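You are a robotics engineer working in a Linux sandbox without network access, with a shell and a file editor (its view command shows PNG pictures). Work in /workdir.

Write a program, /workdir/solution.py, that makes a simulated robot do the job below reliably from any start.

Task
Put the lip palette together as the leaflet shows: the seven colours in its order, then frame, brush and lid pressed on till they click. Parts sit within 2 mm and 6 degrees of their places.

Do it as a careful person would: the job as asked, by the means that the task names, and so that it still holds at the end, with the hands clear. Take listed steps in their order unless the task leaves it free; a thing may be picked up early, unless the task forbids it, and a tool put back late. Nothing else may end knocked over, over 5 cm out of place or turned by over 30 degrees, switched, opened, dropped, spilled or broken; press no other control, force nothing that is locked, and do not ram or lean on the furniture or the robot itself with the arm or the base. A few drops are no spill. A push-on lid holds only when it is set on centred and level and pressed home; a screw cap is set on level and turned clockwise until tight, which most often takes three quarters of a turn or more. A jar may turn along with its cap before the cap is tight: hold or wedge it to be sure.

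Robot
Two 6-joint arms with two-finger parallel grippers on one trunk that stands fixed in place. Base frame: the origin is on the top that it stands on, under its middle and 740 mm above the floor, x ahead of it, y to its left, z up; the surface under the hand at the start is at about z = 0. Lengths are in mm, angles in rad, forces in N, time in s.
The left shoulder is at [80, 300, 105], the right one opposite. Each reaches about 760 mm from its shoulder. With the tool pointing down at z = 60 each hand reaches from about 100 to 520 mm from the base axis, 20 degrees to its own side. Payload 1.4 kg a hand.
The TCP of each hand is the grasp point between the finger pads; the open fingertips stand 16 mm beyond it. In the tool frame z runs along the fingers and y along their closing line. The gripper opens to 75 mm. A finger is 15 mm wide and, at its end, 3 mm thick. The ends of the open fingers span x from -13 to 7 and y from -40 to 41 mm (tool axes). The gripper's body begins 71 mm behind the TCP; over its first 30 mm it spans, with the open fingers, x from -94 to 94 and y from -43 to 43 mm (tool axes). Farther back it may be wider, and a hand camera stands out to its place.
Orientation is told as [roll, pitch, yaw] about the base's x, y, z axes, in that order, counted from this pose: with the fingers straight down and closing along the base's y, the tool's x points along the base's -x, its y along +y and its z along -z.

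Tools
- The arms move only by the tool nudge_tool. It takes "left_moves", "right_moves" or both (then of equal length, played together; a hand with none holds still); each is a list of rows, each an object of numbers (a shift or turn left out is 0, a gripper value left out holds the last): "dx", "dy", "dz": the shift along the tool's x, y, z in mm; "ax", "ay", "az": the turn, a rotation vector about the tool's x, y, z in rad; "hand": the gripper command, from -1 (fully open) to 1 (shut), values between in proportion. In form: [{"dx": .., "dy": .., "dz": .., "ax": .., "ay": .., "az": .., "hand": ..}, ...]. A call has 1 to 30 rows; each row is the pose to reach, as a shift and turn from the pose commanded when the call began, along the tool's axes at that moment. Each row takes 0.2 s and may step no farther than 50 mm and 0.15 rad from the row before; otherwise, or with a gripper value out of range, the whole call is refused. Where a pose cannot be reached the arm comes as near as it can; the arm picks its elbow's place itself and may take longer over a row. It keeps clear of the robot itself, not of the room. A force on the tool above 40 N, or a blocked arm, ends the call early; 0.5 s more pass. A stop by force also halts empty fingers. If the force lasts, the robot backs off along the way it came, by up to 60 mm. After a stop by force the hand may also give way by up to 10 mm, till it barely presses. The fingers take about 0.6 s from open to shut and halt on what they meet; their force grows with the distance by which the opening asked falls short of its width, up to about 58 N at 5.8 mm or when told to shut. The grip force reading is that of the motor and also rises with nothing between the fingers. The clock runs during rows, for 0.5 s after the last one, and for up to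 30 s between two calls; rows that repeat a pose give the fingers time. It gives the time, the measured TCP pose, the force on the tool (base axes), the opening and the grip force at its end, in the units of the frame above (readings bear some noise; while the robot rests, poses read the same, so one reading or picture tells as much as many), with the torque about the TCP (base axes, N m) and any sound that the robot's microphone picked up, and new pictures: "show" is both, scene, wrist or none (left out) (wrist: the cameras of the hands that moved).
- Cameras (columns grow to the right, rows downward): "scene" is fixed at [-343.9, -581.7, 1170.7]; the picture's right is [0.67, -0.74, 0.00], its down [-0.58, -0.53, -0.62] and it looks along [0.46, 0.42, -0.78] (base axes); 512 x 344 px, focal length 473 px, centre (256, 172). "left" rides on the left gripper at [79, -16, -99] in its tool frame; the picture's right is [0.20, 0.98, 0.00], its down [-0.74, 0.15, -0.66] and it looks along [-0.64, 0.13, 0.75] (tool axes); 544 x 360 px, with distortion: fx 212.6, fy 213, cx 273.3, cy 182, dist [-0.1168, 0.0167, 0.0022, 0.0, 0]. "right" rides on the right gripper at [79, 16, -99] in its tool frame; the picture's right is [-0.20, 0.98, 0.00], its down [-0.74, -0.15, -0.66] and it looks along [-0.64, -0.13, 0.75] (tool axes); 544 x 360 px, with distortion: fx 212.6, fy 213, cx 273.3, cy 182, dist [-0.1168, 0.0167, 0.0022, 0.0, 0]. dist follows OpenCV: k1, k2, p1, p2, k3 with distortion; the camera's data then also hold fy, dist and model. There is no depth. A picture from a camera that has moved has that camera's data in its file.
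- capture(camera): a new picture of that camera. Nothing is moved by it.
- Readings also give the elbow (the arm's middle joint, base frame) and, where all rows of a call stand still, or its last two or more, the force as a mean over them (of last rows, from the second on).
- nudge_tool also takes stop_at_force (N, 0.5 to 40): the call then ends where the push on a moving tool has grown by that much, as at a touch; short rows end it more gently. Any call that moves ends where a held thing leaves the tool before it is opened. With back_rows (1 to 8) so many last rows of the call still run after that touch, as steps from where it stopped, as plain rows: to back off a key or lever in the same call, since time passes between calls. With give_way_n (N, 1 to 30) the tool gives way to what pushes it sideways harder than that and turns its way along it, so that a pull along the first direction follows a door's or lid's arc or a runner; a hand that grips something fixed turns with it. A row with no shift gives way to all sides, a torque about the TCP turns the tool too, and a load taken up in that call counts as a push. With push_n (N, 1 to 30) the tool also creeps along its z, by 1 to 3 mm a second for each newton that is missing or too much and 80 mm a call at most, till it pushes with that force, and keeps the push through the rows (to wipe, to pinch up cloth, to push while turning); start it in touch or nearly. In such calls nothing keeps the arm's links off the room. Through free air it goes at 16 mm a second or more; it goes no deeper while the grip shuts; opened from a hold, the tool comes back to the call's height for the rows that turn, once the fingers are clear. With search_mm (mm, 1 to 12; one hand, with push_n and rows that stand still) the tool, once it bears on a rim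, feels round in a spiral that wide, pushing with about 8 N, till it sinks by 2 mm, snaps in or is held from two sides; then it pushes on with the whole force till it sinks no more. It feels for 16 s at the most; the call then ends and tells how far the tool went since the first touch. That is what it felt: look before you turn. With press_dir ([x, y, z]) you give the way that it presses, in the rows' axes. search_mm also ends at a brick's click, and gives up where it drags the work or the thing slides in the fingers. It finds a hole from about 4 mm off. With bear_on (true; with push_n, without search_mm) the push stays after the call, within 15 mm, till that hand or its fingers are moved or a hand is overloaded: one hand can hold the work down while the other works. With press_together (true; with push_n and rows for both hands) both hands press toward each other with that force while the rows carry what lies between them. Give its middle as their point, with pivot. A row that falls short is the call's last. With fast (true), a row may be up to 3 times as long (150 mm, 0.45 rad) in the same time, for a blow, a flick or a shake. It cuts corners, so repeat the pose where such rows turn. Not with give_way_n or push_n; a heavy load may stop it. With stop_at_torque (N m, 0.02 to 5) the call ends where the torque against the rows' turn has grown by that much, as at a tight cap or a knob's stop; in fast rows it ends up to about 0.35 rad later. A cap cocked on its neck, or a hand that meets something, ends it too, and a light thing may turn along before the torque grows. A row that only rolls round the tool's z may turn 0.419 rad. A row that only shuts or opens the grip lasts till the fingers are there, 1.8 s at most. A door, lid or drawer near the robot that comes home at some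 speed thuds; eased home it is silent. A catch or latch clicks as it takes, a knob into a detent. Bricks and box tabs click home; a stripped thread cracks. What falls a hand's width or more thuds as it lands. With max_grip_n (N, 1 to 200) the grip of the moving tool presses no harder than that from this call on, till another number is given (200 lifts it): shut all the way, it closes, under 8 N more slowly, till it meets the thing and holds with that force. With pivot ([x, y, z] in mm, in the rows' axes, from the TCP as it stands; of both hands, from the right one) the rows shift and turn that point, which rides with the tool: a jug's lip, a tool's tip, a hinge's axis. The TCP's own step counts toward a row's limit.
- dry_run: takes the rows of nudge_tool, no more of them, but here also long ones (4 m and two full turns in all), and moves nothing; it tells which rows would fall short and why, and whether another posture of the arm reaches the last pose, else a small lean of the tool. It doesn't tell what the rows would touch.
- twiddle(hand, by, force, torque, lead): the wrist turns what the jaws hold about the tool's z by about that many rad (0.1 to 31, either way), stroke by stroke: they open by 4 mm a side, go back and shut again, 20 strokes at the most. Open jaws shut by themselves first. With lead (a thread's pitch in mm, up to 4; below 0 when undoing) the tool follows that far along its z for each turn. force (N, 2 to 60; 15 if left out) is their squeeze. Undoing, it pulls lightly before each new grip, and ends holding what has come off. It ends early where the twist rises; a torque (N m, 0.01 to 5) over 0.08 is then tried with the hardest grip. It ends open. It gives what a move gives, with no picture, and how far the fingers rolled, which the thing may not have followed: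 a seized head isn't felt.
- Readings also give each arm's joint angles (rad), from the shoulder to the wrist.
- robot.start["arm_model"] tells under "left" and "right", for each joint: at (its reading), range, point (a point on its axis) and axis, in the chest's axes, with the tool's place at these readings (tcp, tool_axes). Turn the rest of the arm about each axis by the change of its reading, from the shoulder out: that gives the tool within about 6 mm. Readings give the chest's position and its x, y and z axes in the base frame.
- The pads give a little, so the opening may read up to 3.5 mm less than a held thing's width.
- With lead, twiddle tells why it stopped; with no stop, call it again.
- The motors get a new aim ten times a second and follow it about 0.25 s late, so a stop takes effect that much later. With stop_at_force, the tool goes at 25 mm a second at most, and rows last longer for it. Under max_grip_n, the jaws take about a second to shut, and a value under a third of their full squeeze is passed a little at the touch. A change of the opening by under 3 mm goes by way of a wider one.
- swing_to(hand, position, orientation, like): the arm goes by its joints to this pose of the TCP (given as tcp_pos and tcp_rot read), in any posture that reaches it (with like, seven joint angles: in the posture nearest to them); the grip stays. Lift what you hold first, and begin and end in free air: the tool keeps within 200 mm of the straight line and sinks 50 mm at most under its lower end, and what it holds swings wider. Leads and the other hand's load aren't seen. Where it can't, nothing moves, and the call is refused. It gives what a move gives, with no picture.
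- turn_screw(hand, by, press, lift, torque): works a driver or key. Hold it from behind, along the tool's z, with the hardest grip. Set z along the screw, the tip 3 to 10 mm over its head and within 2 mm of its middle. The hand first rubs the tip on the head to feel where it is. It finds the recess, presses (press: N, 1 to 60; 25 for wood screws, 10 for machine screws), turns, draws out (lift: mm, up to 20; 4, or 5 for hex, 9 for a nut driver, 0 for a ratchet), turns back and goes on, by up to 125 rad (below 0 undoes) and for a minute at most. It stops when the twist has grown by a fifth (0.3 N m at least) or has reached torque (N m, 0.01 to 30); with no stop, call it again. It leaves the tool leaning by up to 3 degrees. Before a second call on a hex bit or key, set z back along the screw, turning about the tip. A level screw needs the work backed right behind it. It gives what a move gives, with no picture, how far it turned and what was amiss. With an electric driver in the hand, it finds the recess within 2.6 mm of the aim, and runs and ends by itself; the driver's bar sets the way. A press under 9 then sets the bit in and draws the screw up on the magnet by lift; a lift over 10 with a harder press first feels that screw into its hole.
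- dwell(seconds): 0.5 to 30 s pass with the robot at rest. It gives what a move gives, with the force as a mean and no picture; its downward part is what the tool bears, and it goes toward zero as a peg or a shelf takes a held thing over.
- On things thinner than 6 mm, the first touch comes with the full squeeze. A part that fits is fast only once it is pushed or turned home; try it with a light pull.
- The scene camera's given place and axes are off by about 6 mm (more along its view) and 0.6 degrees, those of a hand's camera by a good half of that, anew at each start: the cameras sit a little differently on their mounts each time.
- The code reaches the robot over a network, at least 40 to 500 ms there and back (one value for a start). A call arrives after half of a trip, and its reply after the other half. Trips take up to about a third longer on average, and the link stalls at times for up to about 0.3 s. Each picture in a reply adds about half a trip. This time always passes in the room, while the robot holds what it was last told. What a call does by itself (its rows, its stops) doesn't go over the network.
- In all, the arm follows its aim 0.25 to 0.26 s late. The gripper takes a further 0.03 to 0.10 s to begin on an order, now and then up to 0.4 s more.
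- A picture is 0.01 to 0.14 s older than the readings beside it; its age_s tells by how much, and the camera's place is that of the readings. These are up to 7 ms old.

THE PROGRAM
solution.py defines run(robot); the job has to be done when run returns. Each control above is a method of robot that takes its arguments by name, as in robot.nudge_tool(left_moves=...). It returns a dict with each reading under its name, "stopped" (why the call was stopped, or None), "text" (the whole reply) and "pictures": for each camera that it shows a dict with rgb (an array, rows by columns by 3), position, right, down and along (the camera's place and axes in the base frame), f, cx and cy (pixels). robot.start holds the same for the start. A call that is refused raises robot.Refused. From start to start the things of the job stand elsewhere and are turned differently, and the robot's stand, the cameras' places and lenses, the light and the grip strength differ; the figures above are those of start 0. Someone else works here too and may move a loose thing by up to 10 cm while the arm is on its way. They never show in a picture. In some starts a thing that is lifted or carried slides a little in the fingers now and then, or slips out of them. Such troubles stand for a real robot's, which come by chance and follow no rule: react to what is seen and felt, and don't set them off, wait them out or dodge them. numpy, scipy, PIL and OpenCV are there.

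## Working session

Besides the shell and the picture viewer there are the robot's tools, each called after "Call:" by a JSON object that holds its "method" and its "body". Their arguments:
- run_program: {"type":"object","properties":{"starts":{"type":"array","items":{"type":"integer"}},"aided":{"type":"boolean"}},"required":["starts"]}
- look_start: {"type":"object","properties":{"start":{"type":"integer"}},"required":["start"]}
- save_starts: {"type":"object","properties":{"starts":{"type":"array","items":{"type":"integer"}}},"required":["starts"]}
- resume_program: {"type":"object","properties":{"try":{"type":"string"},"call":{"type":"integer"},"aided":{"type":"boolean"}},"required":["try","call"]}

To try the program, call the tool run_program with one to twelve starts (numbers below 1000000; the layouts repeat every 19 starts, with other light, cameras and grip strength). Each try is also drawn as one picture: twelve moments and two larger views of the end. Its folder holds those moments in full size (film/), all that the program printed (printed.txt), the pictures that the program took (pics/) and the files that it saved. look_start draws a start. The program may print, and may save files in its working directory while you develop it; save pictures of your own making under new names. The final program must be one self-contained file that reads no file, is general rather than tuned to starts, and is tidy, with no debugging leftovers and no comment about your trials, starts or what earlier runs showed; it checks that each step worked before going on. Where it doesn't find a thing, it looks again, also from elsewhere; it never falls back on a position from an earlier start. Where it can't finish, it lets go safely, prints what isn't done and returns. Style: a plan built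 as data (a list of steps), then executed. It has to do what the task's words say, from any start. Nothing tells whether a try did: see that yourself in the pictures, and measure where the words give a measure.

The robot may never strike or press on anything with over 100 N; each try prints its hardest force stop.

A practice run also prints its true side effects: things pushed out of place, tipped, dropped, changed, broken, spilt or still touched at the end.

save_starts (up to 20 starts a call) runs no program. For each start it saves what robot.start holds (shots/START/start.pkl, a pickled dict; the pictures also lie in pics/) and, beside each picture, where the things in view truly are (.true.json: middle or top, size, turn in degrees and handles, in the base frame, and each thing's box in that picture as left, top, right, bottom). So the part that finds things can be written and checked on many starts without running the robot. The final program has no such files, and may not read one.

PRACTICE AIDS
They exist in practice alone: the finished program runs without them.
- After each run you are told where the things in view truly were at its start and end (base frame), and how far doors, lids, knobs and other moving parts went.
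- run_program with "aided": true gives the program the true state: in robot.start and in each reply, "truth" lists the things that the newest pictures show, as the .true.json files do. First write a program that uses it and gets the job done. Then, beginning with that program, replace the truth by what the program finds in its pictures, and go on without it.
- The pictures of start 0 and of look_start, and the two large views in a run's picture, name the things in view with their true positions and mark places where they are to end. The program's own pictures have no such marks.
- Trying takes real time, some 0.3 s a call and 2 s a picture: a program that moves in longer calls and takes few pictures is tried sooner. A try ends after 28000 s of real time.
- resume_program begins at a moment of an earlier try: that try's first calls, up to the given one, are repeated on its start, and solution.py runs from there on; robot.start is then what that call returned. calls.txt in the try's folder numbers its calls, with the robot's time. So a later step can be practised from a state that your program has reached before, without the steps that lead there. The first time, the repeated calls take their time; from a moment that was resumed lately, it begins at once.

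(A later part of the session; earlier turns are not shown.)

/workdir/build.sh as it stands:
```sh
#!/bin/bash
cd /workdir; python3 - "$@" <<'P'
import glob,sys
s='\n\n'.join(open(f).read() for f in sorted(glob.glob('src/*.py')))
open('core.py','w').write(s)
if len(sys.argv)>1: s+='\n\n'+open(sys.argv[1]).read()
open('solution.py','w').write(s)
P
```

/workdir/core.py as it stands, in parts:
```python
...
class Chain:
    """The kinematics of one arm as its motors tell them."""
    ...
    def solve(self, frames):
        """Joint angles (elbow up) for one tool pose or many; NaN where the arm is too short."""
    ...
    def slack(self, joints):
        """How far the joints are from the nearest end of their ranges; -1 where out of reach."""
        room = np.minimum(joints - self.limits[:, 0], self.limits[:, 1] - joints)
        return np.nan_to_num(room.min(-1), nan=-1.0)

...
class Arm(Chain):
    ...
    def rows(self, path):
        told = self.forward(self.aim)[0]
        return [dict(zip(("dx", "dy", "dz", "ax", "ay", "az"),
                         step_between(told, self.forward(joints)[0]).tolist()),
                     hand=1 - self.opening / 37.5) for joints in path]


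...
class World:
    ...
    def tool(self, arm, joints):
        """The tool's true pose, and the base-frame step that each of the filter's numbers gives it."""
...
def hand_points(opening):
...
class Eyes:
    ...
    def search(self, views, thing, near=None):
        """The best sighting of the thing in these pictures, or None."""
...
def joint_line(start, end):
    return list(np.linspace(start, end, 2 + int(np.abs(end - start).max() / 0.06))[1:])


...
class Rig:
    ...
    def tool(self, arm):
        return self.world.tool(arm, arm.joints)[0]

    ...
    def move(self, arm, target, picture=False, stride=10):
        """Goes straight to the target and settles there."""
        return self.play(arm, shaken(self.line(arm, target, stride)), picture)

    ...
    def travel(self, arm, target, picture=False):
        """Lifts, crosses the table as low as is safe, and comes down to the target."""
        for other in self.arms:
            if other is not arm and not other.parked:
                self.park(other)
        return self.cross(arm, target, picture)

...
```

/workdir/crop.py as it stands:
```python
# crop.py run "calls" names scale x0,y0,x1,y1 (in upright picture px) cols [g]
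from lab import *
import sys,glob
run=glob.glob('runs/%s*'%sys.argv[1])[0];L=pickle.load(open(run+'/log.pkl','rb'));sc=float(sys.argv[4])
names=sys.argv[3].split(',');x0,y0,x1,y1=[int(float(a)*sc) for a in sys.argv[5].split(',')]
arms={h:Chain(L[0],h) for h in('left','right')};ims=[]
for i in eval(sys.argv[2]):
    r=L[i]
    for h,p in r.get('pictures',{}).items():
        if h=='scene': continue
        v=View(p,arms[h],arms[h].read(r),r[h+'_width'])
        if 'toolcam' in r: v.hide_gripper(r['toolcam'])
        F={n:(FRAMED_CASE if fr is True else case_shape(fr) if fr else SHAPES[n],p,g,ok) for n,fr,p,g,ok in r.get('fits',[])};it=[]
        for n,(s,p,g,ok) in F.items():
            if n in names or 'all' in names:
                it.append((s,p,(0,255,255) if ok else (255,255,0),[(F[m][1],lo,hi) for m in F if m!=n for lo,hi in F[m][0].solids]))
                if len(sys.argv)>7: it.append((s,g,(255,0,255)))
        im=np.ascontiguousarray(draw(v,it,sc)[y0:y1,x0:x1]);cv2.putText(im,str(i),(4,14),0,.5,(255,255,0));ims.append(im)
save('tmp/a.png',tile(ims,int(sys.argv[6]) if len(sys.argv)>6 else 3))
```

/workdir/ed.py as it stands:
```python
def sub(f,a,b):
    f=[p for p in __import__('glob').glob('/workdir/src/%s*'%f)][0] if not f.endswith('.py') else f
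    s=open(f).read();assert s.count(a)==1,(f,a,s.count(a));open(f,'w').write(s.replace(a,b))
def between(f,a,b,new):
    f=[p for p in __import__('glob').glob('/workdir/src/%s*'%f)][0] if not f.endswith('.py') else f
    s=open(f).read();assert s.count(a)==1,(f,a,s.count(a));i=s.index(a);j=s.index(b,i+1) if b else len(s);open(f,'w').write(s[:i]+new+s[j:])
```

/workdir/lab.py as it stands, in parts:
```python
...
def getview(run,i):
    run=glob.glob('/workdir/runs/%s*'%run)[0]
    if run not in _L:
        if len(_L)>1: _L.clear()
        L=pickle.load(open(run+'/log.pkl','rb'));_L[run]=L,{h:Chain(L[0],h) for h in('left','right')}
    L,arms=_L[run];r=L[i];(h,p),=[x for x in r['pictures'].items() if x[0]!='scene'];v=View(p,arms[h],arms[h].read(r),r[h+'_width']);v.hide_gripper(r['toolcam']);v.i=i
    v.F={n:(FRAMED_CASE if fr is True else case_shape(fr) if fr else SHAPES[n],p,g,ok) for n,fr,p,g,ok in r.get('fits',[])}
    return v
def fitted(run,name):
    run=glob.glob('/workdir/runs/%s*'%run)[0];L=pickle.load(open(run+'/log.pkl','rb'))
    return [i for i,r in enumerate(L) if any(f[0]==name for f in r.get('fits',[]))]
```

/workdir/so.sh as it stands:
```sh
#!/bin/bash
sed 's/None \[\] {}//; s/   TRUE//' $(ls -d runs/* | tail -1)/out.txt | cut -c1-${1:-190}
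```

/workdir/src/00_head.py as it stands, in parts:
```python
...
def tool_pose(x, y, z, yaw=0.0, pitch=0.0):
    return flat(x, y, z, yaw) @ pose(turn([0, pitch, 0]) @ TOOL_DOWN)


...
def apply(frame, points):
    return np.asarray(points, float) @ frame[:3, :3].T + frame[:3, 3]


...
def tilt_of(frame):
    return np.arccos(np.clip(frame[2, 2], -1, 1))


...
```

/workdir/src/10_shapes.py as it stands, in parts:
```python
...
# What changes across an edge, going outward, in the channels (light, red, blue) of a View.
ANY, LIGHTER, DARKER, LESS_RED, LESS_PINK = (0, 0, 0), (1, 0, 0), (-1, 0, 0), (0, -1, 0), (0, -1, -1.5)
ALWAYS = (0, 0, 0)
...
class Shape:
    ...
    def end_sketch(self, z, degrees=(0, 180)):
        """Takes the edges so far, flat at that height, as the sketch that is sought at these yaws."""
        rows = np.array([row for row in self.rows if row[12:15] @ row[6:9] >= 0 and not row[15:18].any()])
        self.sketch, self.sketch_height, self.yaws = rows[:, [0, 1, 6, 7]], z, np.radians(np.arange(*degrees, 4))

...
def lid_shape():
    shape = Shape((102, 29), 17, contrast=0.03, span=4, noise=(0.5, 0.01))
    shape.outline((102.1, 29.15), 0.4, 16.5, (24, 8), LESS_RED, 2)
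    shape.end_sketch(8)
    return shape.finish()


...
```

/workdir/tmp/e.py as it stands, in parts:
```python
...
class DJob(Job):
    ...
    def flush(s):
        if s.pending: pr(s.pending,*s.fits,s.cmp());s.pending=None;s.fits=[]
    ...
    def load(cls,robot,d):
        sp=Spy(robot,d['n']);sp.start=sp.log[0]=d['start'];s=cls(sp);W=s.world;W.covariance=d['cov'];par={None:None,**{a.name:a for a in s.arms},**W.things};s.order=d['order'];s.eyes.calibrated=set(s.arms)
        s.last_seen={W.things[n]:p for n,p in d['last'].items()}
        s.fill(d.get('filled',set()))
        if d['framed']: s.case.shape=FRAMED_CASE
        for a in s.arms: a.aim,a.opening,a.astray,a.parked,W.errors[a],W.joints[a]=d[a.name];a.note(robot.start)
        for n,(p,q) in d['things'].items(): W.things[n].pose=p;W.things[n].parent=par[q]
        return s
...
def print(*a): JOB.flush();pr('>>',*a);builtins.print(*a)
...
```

```bash
cd /workdir && python3 - <<'E'
from ed import *
sub('10',"LESS_PINK = (0, 0, 0), (1, 0, 0), (-1, 0, 0), (0, -1, 0), (0, -1, -1.5)","LESS_PINK = (0, 0, 0), (1, 0, 0), (-1, 0, 0), (0, -1, 0), (0, -1, -1)")
sub('10',"contrast=0.03, span=4, noise=(0.5, 0.01))","contrast=0.02, span=4, blur=1, noise=(0.5, 0.01))")
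sub('10',"(24, 8), LESS_RED, 2)\n    shape.end_sketch(8)\n","(24, 8), LESS_PINK, 2)\n    shape.end_sketch(8)\n    shape.least = 0.56\n")
E
cat > e8.py <<'E'
import re
def run(robot):
    global JOB
    job=JOB=DJob.load(robot,pickle.load(open('/workdir/runs/018_start0/states.pkl','rb'))[2]);arm=job.arms[1];W=job.world
    job.travel(arm,tool_pose(300,-200,110));job.flush();R=[]
    foot=arm.points[0,:2]
    for opening in (75,45):
      arm.opening=opening
      for z in (20,65,120):
        for yaw in (0,.5,1,1.57,1.9,-.5,-1,-1.57,-1.9):
          for lean in (0,.3,.6,-.3):
            if opening==45 and (z!=20 or lean): continue
            rs=np.r_[280,np.arange(220,40,-7)];b=0.0
            path=[arm.solve(tool_pose(*(foot+r*np.array([np.cos(b),np.sin(b)])),z,b+yaw,lean)) for r in rs]
            ok=[arm.slack(j)>0.01 for j in path]+[False];n=ok.index(False)
            if n<3: continue
            mid=joint_line(arm.aim,path[0]);mid=[mid[len(mid)//2]]
            try: t=robot.dry_run(right_moves=arm.rows(mid+path[:n]))['text']
            except robot.Refused as e: t='REFUSED '+str(e)
            R.append((opening,z,yaw,lean,rs[:n],path[:n],t))
    pickle.dump(R,open('dry.pkl','wb'));arm.opening=45
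    for lean in (0,.36,.5,.6,.7,.8,-.5,-.7):
        x=300 if lean>=0 else 400
        job.travel(arm,tool_pose(x,-100,50,0,lean));job.move(arm,tool_pose(x,-100,36,0,lean))
        for z in (22,14,7):
            try: job.move(arm,tool_pose(x,-100,z,0,lean),stride=3)
            except Trouble: break
            T=job.tool(arm);job.fits.append('lean %.2f true %.3f low %.1f'%(lean,np.pi-tilt_of(T),apply(T,hand_points(45))[:,2].min()))
            if arm.force[2]>4.5: break
        job.move(arm,tool_pose(x,-100,50,0,lean))
    job.flush()
E
cat dbg.py e8.py > tmp/e.py; ./build.sh tmp/e.py
```

```text
(no output)
```

Call:
{"method": "resume_program", "body": {"try": "018_start0", "call": 19, "aided": true}}

```text
start 0: the program ran to its end; ended at 263 s after 154 calls; force stops 0; side effects: none; picture: runs/022_start0/film.png
truly, at the start (base frame, mm): palette case middle [209.0, -54.0, 5.0], turned -76.0 degrees; beige colour pan middle [297.0, 76.0, 7.0], turned -106.0 degrees; gold colour pan middle [376.0, 403.0, 7.0], turned -178.0 degrees; orange colour pan middle [173.0, 171.0, 7.0], turned 100.0 degrees; pink colour pan middle [247.0, 303.0, 12.0], turned -124.0 degrees; red colour pan middle [371.0, 328.0, 12.0], turned 93.0 degrees; purple colour pan middle [427.0, 168.0, 12.0], turned 134.0 degrees; brown colour pan middle [343.0, 185.0, 12.0], turned -1.0 degrees; palette frame middle [275.0, -318.0, 15.0], turned -96.0 degrees; lip brush middle [438.0, -334.0, 19.0], turned -96.0 degrees; clear palette lid middle [364.0, -327.0, 13.0], turned -96.0 degrees; cover tray middle [351.0, -325.0, 10.0], turned -96.0 degrees; refill tray middle [345.0, 235.0, 5.0], turned -90.0 degrees; palette leaflet middle [595.0, 39.0, 133.0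], turned -89.0 degrees
truly, at the end (base frame, mm): palette case middle [209.0, -54.0, 5.0], turned -76.0 degrees; beige colour pan middle [297.0, 76.0, 7.0], turned -106.0 degrees; gold colour pan middle [376.0, 403.0, 7.0], turned -178.0 degrees; orange colour pan middle [173.0, 171.0, 7.0], turned 100.0 degrees; pink colour pan middle [247.0, 303.0, 12.0], turned -124.0 degrees; red colour pan middle [371.0, 328.0, 12.0], turned 93.0 degrees; purple colour pan middle [427.0, 168.0, 12.0], turned 134.0 degrees; brown colour pan middle [343.0, 185.0, 12.0], turned -1.0 degrees; palette frame middle [275.0, -318.0, 15.0], turned -96.0 degrees; lip brush middle [438.0, -334.0, 19.0], turned -96.0 degrees; clear palette lid middle [364.0, -327.0, 13.0], turned -96.0 degrees; palette leaflet middle [595.0, 39.0, 133.0], turned -89.0 degrees; cover tray middle [351.0, -325.0, 10.0], turned -96.0 degrees; refill tray middle [345.0, 235.0, 5.0], turned -90.0 degrees
```

```bash
cd /workdir && ./so.sh | grep lean; python3 - <<'E'
import pickle,glob,re
R=pickle.load(open(glob.glob('/workdir/runs/022*')[0]+'/dry.pkl','rb'));print(len(R));print(R[3][-1][:700]);print(R[0][-1][:300])
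E
```

```text
24 r nu [ 299.5 -100.6   22.8] Fz-0 w45  lean 0.00 true 0.001 low 7.2 
25 r nu [ 299.6 -100.6   16.5] Fz2 w45  lean 0.00 true 0.000 low 1.0 
26 r nu [ 299.5 -100.2   16.2] Fz6 w45  lean 0.00 true 0.009 low 0.5 
30 r nu [ 299.6 -101.1   21.7] Fz-0 w45  lean 0.36 true 0.358 low 5.1 
31 r nu [301.5 -99.5  18.5] Fz3 w45  lean 0.36 true 0.355 low 1.9 
32 r nu [300.6 -98.9  18. ] Fz4 w45  lean 0.36 true 0.354 low 1.1 
36 r nu [ 300.  -100.1   22.2] Fz-0 w45  lean 0.50 true 0.502 low 5.6 
37 r nu [ 299.5 -100.2   18.2] Fz2 w45  lean 0.50 true 0.496 low 1.7 
38 r nu [299.4 -99.7  17.9] Fz5 w45  lean 0.50 true 0.503 low 1.3 
42 r nu [ 300.3 -100.8   23.6] Fz0 w45  lean 0.60 true 0.597 low 7.3 
43 r nu [ 299.7 -100.4   17.7] Fz2 w45  lean 0.60 true 0.596 low 1.5 
44 r nu [ 299.6 -100.4   17.5] Fz2 w45  lean 0.60 true 0.604 low 1.3 
48 r nu [ 300.5 -101.    21.4] Fz-1 w45  lean 0.70 true 0.637 low 4.1 
49 r nu [301.4 -99.3  18.5] Fz3 w45  lean 0.70 true 0.641 low 1.3 
50 r nu [301.5 -99.1  17.7] Fz11 w46  lean 0.70 true 0.637 low 0.9 
54 r nu [ 300.9 -100.1   21.9] Fz0 w45  lean 0.80 true 0.662 low 3.1 
55 r nu [302.5 -98.4  19.7] Fz5 w45  lean 0.80 true 0.661 low 1.2 
59 r nu [401.  -98.9  23. ] Fz0 w45  lean -0.50 true 0.501 low 6.2 
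60 r nu [399.6 -99.3  18.4] Fz3 w45  lean -0.50 true 0.506 low 1.6 
61 r nu [399.8 -99.9  17.3] Fz5 w45  lean -0.50 true 0.514 low 0.6 
65 r nu [399.8 -99.4  22.1] Fz-0 w45  lean -0.70 true 0.700 low 6.0 
66 r nu [401.2 -98.6  17.4] Fz1 w45  lean -0.70 true 0.708 low 1.4 
67 r nu [400.9 -99.3  16.2] Fz4 w45  lean -0.70 true 0.719 low 0.2 
105
right hand would fall short: row 13, 14, 15, 16, 17, 18, 19, 20, 21, 22, 23, 24, 25, 26, 27, 28 (row 13: the arm would meet the robot's body; short by 9.0 mm and 0.0 rad; no clear posture reaches the last pose from here)
right hand would fall short: row 12, 13, 14, 15, 16, 17, 18, 19, 20, 21, 22, 23, 24, 25, 26, 27, 28 (row 12: the arm would meet the robot's body; short by 7.0 mm and 0.0 rad; no clear posture reaches the last pose from here)
```

```bash
cd /workdir && cat > w4.py <<'E'
from lab import *
import re
d=glob.glob('/workdir/runs/022*')[0];R=pickle.load(open(d+'/dry.pkl','rb'))
st=pickle.load(open('runs/018_start0/states.pkl','rb'))[2]['start'];arm=Chain(st,'right')
print(arm.points.round(0),arm.limits.round(2))
rows={}
for op,z,yaw,lean,rs,path,t in R:
    m=re.search(r'short: row (\d+)',t)
    k=int(m[1])-2 if m else None
    rows.setdefault((op,z,lean),[]).append('%5.1f:%s'%(yaw,('%d%s'%(rs[k],'' if 'body' in t else '*')) if m else '<%d'%rs[-1]))
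for k,v in rows.items(): print(k,' '.join(v))
E
python3 w4.py
```

```text
[[  60. -300.   64.]
 [  80. -300.  105.]
 [ 198. -299.  341.]
 [ 450. -297.  356.]
 [ 487. -297.  281.]
 [ 447. -297.  247.]] [[-2.58  3.02]
 [-1.54  2.06]
 [ 0.34  3.05]
 [-1.54  1.54]
 [ 0.03  3.11]
 [-2.06  2.06]]
(75, 20, 0)   0.0:157   0.5:150   1.0:108   1.6:122   1.9:136  -0.5:101  -1.0:108  -1.6:122  -1.9:136
(75, 20, 0.3)   0.0:122   0.5:129   1.0:101   1.6:115   1.9:136  -0.5:80  -1.0:87  -1.6:122  -1.9:129
(75, 20, -0.3)   0.0:192   0.5:171   1.0:122   1.6:129   1.9:136  -0.5:122  -1.0:122  -1.6:129  -1.9:129
(75, 20, 0.6)   0.5:94   1.0:101   1.6:108   1.9:129  -0.5:66  -1.0:73  -1.6:108  -1.9:129
(75, 65, 0)   0.0:136   0.5:129   1.0:108   1.6:122   1.9:129  -0.5:80  -1.0:108  -1.6:122  -1.9:129
(75, 65, 0.3)   0.0:101   0.5:101   1.0:101   1.6:115   1.9:129  -0.5:66  -1.0:94  -1.6:122  -1.9:136
(75, 65, -0.3)   0.0:178   0.5:157   1.0:122   1.6:122   1.9:122  -0.5:94  -1.0:122  -1.6:122  -1.9:122
(75, 65, 0.6)   1.0:87   1.6:115   1.9:129  -1.0:87  -1.6:115  -1.9:129
(75, 120, 0)   0.0:80   0.5:80   1.0:101   1.6:101   1.9:<108  -0.5:80  -1.0:101  -1.6:101  -1.9:108
(75, 120, -0.3)   0.0:108   0.5:73   1.0:101   1.6:<122   1.9:<150  -0.5:73  -1.0:94  -1.6:<122  -1.9:<150
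(75, 120, 0.3)   1.0:101   1.6:<108   1.9:<115  -1.0:101  -1.6:<108  -1.9:<115
(75, 120, 0.6)   1.6:<129   1.9:<122  -1.6:<129  -1.9:<122
(45, 20, 0)   0.0:157   0.5:150   1.0:108   1.6:122   1.9:136  -0.5:101  -1.0:108  -1.6:122  -1.9:136
```

```bash
cd /workdir && ls runs/021_start1/film; python3 crop.py 021_start1 "[99,100]" none 1.6 0,0,544,360 2
```

```text
00_0s.png
01_27s.png
02_64s.png
03_119s.png
04_149s.png
05_195s.png
06_233s.png
07_298s.png
08_356s.png
09_429s.png
10_548s.png
11_634s.png
```

View /workdir/tmp/a.png

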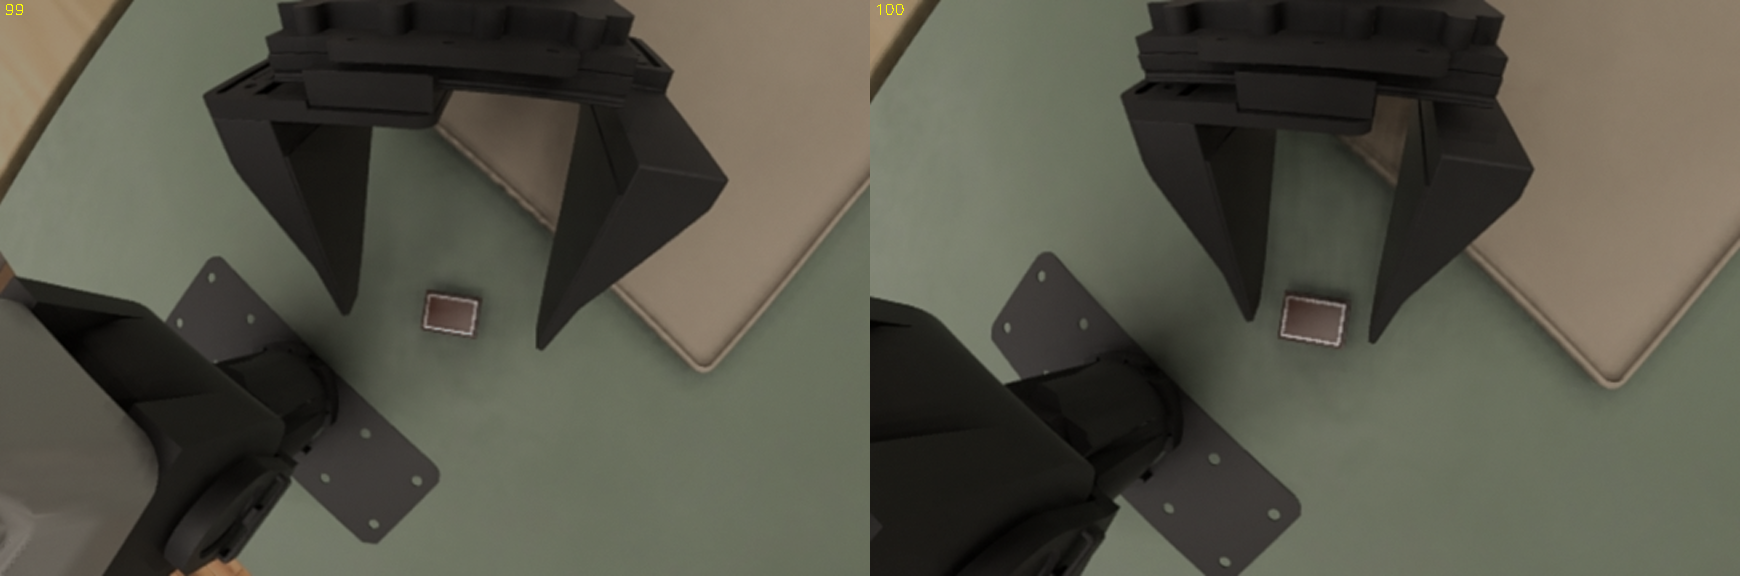

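```bash
cd /workdir && wc -l src/*.py && cat src/00_head.py src/10_shapes.py
```

```text
   97 src/00_head.py
  209 src/10_shapes.py
  189 src/20_view.py
  101 src/25_search.py
   96 src/30_arm.py
  143 src/40_world.py
  115 src/50_plan.py
  204 src/55_eyes.py
  145 src/60_rig.py
  333 src/70_job.py
 1632 total
"""Puts the lip palette together: seven colour pans, then frame, brush and lid.

The arms' readings are off by millimetres and degrees, so everything is measured with the hand
cameras: edge models of the parts are fitted to the pictures, and one Kalman filter keeps the
parts' poses together with the errors of both arms. Lengths are in mm, angles in rad.
"""
from collections import namedtuple
from contextlib import suppress
from functools import partial
from itertools import chain, islice, product, starmap

import cv2
import numpy as np
from scipy.ndimage import gaussian_filter1d
from scipy.spatial.transform import Rotation


# ---------------------------------------------------------------- geometry

TOOL_DOWN = np.diag([-1.0, 1.0, -1.0])


def turn(vector):
    return cv2.Rodrigues(np.asarray(vector, float))[0]


def turn_vector(matrix):
    return Rotation.from_matrix(matrix).as_rotvec()


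def pose(rotation=None, position=(0, 0, 0)):
    result = np.eye(4)
    if rotation is not None:
        result[:3, :3] = rotation
    result[:3, 3] = position
    return result


def flat(x=0.0, y=0.0, z=0.0, yaw=0.0):
    return pose(turn([0, 0, yaw]), (x, y, z))


def tool_pose(x, y, z, yaw=0.0, pitch=0.0):
    return flat(x, y, z, yaw) @ pose(turn([0, pitch, 0]) @ TOOL_DOWN)


def inverse(frame):
    return pose(frame[:3, :3].T, -frame[:3, :3].T @ frame[:3, 3])


def apply(frame, points):
    return np.asarray(points, float) @ frame[:3, :3].T + frame[:3, 3]


def shifted(frame, step):
    """The frame after a small shift and turn (six numbers) along its own axes."""
    return frame @ pose(turn(step[3:]), step[:3])


def step_between(first, second):
    relative = inverse(first) @ second
    return np.r_[relative[:3, 3], turn_vector(relative[:3, :3])]


def adjoint(frame):
    """Carries small steps from the frame's own axes into those of its parent."""
    rotation, (x, y, z) = frame[:3, :3], frame[:3, 3]
    result = np.zeros((6, 6))
    result[:3, :3] = result[3:, 3:] = rotation
    result[:3, 3:] = np.array([[0, -z, y], [z, 0, -x], [-y, x, 0]]) @ rotation
    return result


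def yaw_of(frame):
    return np.arctan2(frame[1, 0], frame[0, 0])


def tilt_of(frame):
    return np.arccos(np.clip(frame[2, 2], -1, 1))


def wrap(angle, period=2 * np.pi):
    return (angle + period / 2) % period - period / 2


def unit(vectors):
    return vectors / np.maximum(np.linalg.norm(vectors, axis=-1, keepdims=True), 1e-9)


def grid(xs, ys, z=0.0):
    return np.stack(np.broadcast_arrays(*np.meshgrid(xs, ys), z), -1)


def box_distance(points, low, high):
    """Distance of points from a box; below zero inside it."""
    beyond = np.maximum(np.asarray(low) - points, points - np.asarray(high))
    return np.linalg.norm(np.maximum(beyond, 0), axis=-1) + np.minimum(beyond.max(-1), 0)
# ---------------------------------------------------------------- edge models

# What changes across an edge, going outward, in the channels (light, red, blue) of a View.
ANY, LIGHTER, DARKER, LESS_RED, LESS_PINK = (0, 0, 0), (1, 0, 0), (-1, 0, 0), (0, -1, 0), (0, -1, -1)
ALWAYS = (0, 0, 0)
WELL_PITCH, WELL_Y = 27.0, 6.0
TRAY_FLOOR = 5.0
PAGE = pose(turn([np.radians(63), 0, 0]))


class Shape:
    """A thing as points on its edges, with boxes for its bulk. Its z is 0 at its foot.

    Its mistakes are the steps by which a match of its sketch may be off. To be taken as found,
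    the least share of its edges has to show, and its reddish points have to look so.
    """

    def __init__(self, half, height, contrast=0.12, span=1.5, blur=0.01, noise=(0.25, 0.004),
                 scale_doubt=0.003):
        self.half, self.height = np.array(half, float), height
        self.contrast, self.span, self.blur = contrast, span, blur
        self.noise, self.scale_doubt = noise, scale_doubt
        self.solids, self.rows, self.outline_only = [], [], False
        self.mistakes, self.yaw_doubt, self.reddish, self.least = [flat()], 0.04, None, 0.52
        self.bulk = [(np.r_[-self.half, 0], np.r_[self.half, height])]

    def line(self, start, end, outward, count, change, facing=ALWAYS, also=ALWAYS, radius=0):
        """Adds an edge. It is seen where the eye is on the plus side of facing and of also."""
        start, end = np.array(start, float), np.array(end, float)
        for share in (np.arange(count) + 0.7) / (count + 0.4):
            self.rows.append(np.r_[start + share * (end - start), unit(end - start), outward,
                                   change, facing, also, radius])

    def rectangle(self, xs, ys, z, counts, change, side=0):
        """Adds a level rectangle; side 1 keeps the sides toward the eye, -1 those away from it."""
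        for sign, x, y in zip((-1, 1), xs, ys):
            along_x, along_y = np.array([0, sign, 0]), np.array([sign, 0, 0])
            self.line((xs[0], y, z), (xs[1], y, z), along_x, counts[0], change, side * along_x)
            self.line((x, ys[0], z), (x, ys[1], z), along_y, counts[1], change, side * along_y)

    def outline(self, half, low, high, counts, change, corners=0):
        """Adds the outline of an upright block."""
        xs, ys = (-half[0], half[0]), (-half[1], half[1])
        self.rectangle(xs, ys, low, counts, change, 1)
        self.rectangle(xs, ys, high, counts, change, -1)
        for x, y, side in product((-1, 1), (-1, 1), (-1, 1)) if corners else ():
            corner = (x * half[0], y * half[1])
            self.line((*corner, low), (*corner, high), (x, y, 0), corners, change,
                      (side * x, 0, 0), (0, -side * y, 0))

    def end_sketch(self, z, degrees=(0, 180)):
        """Takes the edges so far, flat at that height, as the sketch that is sought at these yaws."""
        rows = np.array([row for row in self.rows if row[12:15] @ row[6:9] >= 0 and not row[15:18].any()])
        self.sketch, self.sketch_height, self.yaws = rows[:, [0, 1, 6, 7]], z, np.radians(np.arange(*degrees, 4))

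    def block(self, half, low, high, middle=(0, 0)):
        self.solids.append((np.r_[np.subtract(middle, half), low], np.r_[np.add(middle, half), high]))

    def covers(self, frame):
        """Whether the origin of a frame, given in the shape's axes, lies over its foot."""
        low, high = self.bulk[0]
        return box_distance(frame[:2, 3], low[:2], high[:2]) < 2

    def finish(self):
        rows = np.array(self.rows)
        self.points, self.along, self.outward, self.change, self.facing, self.also = (
            rows[:, i:i + 3] for i in range(0, 18, 3))
        self.radius = rows[:, 18]
        return self


def well_x(index):
    return (index - 3) * WELL_PITCH


def case_shape(filled=()):
    """The open case, with pans in these wells."""
    shape = Shape((102, 29), 19 if filled else 9)
    shape.outline((102, 29), 2, 4.1, (20, 6), LIGHTER)
    shape.end_sketch(5)
    shape.rectangle((-97.8, 97.8), (-25, 25), 9, (20, 6), DARKER)
    shape.rectangle((-92, 92), (-22, -14), 9, (24, 3), LESS_RED)
    for well, x in enumerate(map(well_x, range(7))):
        if well in filled:
            shape.rectangle((x - 8.6, x + 8.6), (WELL_Y - 12.6, WELL_Y + 12.6), 19, (3, 6), ANY, -1)
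            shape.block((11.5, 15.5), 9, 14.5, (x, WELL_Y))
            shape.block((8.4, 12.4), 14, 18.4, (x, WELL_Y))
        else:
            shape.rectangle((x - 12.7, x + 12.7), (-10.85, 22.35), 9.5, (3, 4), LIGHTER, 1)
            shape.rectangle((x - 12.7, x + 12.7), (-10.85, 22.35), 8.5, (3, 4), LIGHTER, -1)
    shape.block((97.5, 24.8), 0, 8)
    shape.mistakes.append(flat(yaw=np.pi))
    shape.least = 0.45
    return shape.finish()


def pan_shape():
    shape = Shape((11, 15), 14, noise=(0.35, 0.03), scale_doubt=0.15)
    shape.outline((10.7, 14.75), 1.7, 9.5, (7, 9), ANY, 3)
    shape.end_sketch(13)
    shape.rectangle((-8.6, 8.6), (-12.6, 12.6), 14, (7, 9), ANY, -1)
    shape.block((10.5, 14.55), 2.5, 9)
    shape.block((8.4, 12.4), 9, 13.4)
    shape.outline_only = True
    shape.mistakes, shape.yaw_doubt = [flat(yaw=third * np.pi / 3) for third in range(3)], 0.3
    return shape.finish()


def frame_shape():
    shape = Shape((102, 29), 20, noise=(0.3, 0.008))
    shape.outline((102, 29), 0, 9.2, (20, 6), ANY)
    shape.end_sketch(6)
    shape.rectangle((-102, 102), (-29, 29), 9.2, (10, 3), ANY, 1)
    shape.rectangle((-98.7, 98.7), (-26.5, 26.5), 13.2, (12, 4), ANY)
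    for x in map(well_x, range(7)):
        shape.rectangle((x - 10.3, x + 10.3), (-8.8, 20.9), 13.2, (3, 4), ANY, 1)
        shape.rectangle((x - 10.4, x + 10.4), (-8, 21.5), 9.2, (3, 4), ANY, -1)
    shape.block((98.6, 26.4), 0.1, 8.7)
    shape.reddish = grid(well_x(np.arange(6) + 0.5), np.linspace(-8, 22, 6), 13.2)
    shape.mistakes.append(flat(yaw=np.pi))
    return shape.finish()


def framed_case_shape():
    shape = Shape((102, 29), 28)
    shape.outline((102, 29), 5, 14.2, (20, 6), ANY)
    shape.end_sketch(10)
    shape.rectangle((-98.7, 98.7), (-26.5, 26.5), 18.2, (8, 4), ANY, 1)
    for x in map(well_x, range(7)):
        shape.rectangle((x - 10.3, x + 10.3), (-8.8, 20.9), 18.2, (4, 5), LIGHTER)
    shape.block((98.6, 26.4), 0, 17.5)
    shape.mistakes.append(flat(yaw=np.pi))
    return shape.finish()


def lid_shape():
    shape = Shape((102, 29), 17, contrast=0.02, span=4, blur=1, noise=(0.5, 0.01))
    shape.outline((102.1, 29.15), 0.4, 16.5, (24, 8), LESS_PINK, 2)
    shape.end_sketch(8)
    shape.least = 0.56
    return shape.finish()


def brush_shape():
    shape = Shape((75, 4), 4, noise=(0.3, 0.004), scale_doubt=0.01)
    for side in (-1, 1):
        shape.line((-42, 0, 0), (42, 0, 0), (0, side, 0), 14, LIGHTER, radius=side * 3.7)
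        shape.line((side * 50.5, -0.5, 0), (side * 50.5, 0.5, 0), (side, 0, 0), 3, LIGHTER)
    shape.end_sketch(0)
    for side in (-1, 1):
        for end in (-1, 1):
            shape.line((end * 52, 0, 0), (end * 72, 0, 0), (0, side, 0), 5, ANY, radius=side * 2.6)
        shape.line((side * 74.7, -0.5, 0), (side * 74.7, 0.5, 0), (side, 0, 0), 3, ANY)
    shape.bulk = [((-75, -4, -4), (75, 4, 4))]
    shape.reddish, shape.least = grid(np.r_[-69:-52:3, 54:71:3], [0]), 0.62
    return shape.finish()


def tray_shape():
    shape = Shape((120, 120), 9, contrast=0.07, span=3, noise=(0.8, 0.004))
    shape.outline((120.6, 120.6), 4, 8, (16, 16), LESS_RED)
    shape.end_sketch(6, (0, 90))
    shape.bulk = [((-120, -120, 0), (120, 120, 1))]
    for low, high in ((-121, -116), (116, 121)):
        shape.bulk += [((low, -121, 0), (high, 121, 8)), ((-121, low, 0), (121, high, 8))]
    return shape.finish()


def leaflet_shape():
    shape = Shape((210, 0), 265, contrast=0.04, span=3, noise=(1.0, 0.01), scale_doubt=0.01)
    shape.line((-205, 0, 2), (205, 0, 2), (0, -1, 0), 40, LESS_RED)
    shape.end_sketch(2, (-130, -50))
    for side in (-1, 1):
        shape.line(*apply(PAGE, [(210 * side, 2, 0), (210 * side, 110, 0)]), (side, 0, 0), 12, LESS_RED)
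    shape.mistakes = [flat(x) for x in range(-160, 161, 40)]
    shape.bulk = [((-218, 0.55 * z - 8, 0), (218, 200, z + 15)) for z in range(0, 270, 15)]
    return shape.finish()


# Corners of the finger on the camera's side and of the other: tool x, out from the pad, tool z.
FINGER_CORNERS = np.array([
    [[6.2, 2.8, 15.4], [6.2, 7.6, -12.1], [6.1, 25.3, -54.1], [6.1, 25.3, -60.0],
     [1.4, -0.4, 21.4], [-56.8, 2.4, -44.1]],
    [[6.8, 2.0, 14.9], [6.9, 6.7, -12.5], [6.5, 22.5, -49.2], [4.6, 24.5, -65.8],
     [1.8, -1.2, 19.8], [-50.6, 2.0, -35.0]]])


def finger_corners(camera_side, width):
    return [np.c_[corners[:, 0], side * (corners[:, 1] + width / 2), corners[:, 2]]
            for corners, side in zip(FINGER_CORNERS, (camera_side, -camera_side))]


def finger_shape(camera_side, width):
    shape = Shape((0, 0), 0, noise=(0.15, 0.002))
    for corners, side in zip(finger_corners(camera_side, width), (camera_side, -camera_side)):
        tip, knee, shoulder, top, inner_tip, root = corners
        for start, end, count in ((tip, knee, 7), (knee, shoulder, 12), (shoulder, top, 2)):
            shape.line(start, end, (0, side, 0), count, LIGHTER)
        start, end = (inner_tip + share * (root - inner_tip) for share in (0.1, 0.8))
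        shape.line(start, end, (0, -side, 0), 12, LIGHTER)
    return shape.finish()


COLOURS = {"purple": (79, 38, 83), "red": (137, 30, 31), "pink": (168, 89, 108), "gold": (135, 97, 31),
           "orange": (164, 81, 42), "brown": (72, 41, 29), "beige": (149, 112, 85)}
TRAYS = ("first tray", "second tray")
SHAPES = {"case": case_shape(), "frame": frame_shape(), "lid": lid_shape(), "brush": brush_shape(),
          "leaflet": leaflet_shape(), **dict.fromkeys(TRAYS, tray_shape()), **dict.fromkeys(COLOURS, pan_shape())}
FRAMED_CASE = framed_case_shape()
```

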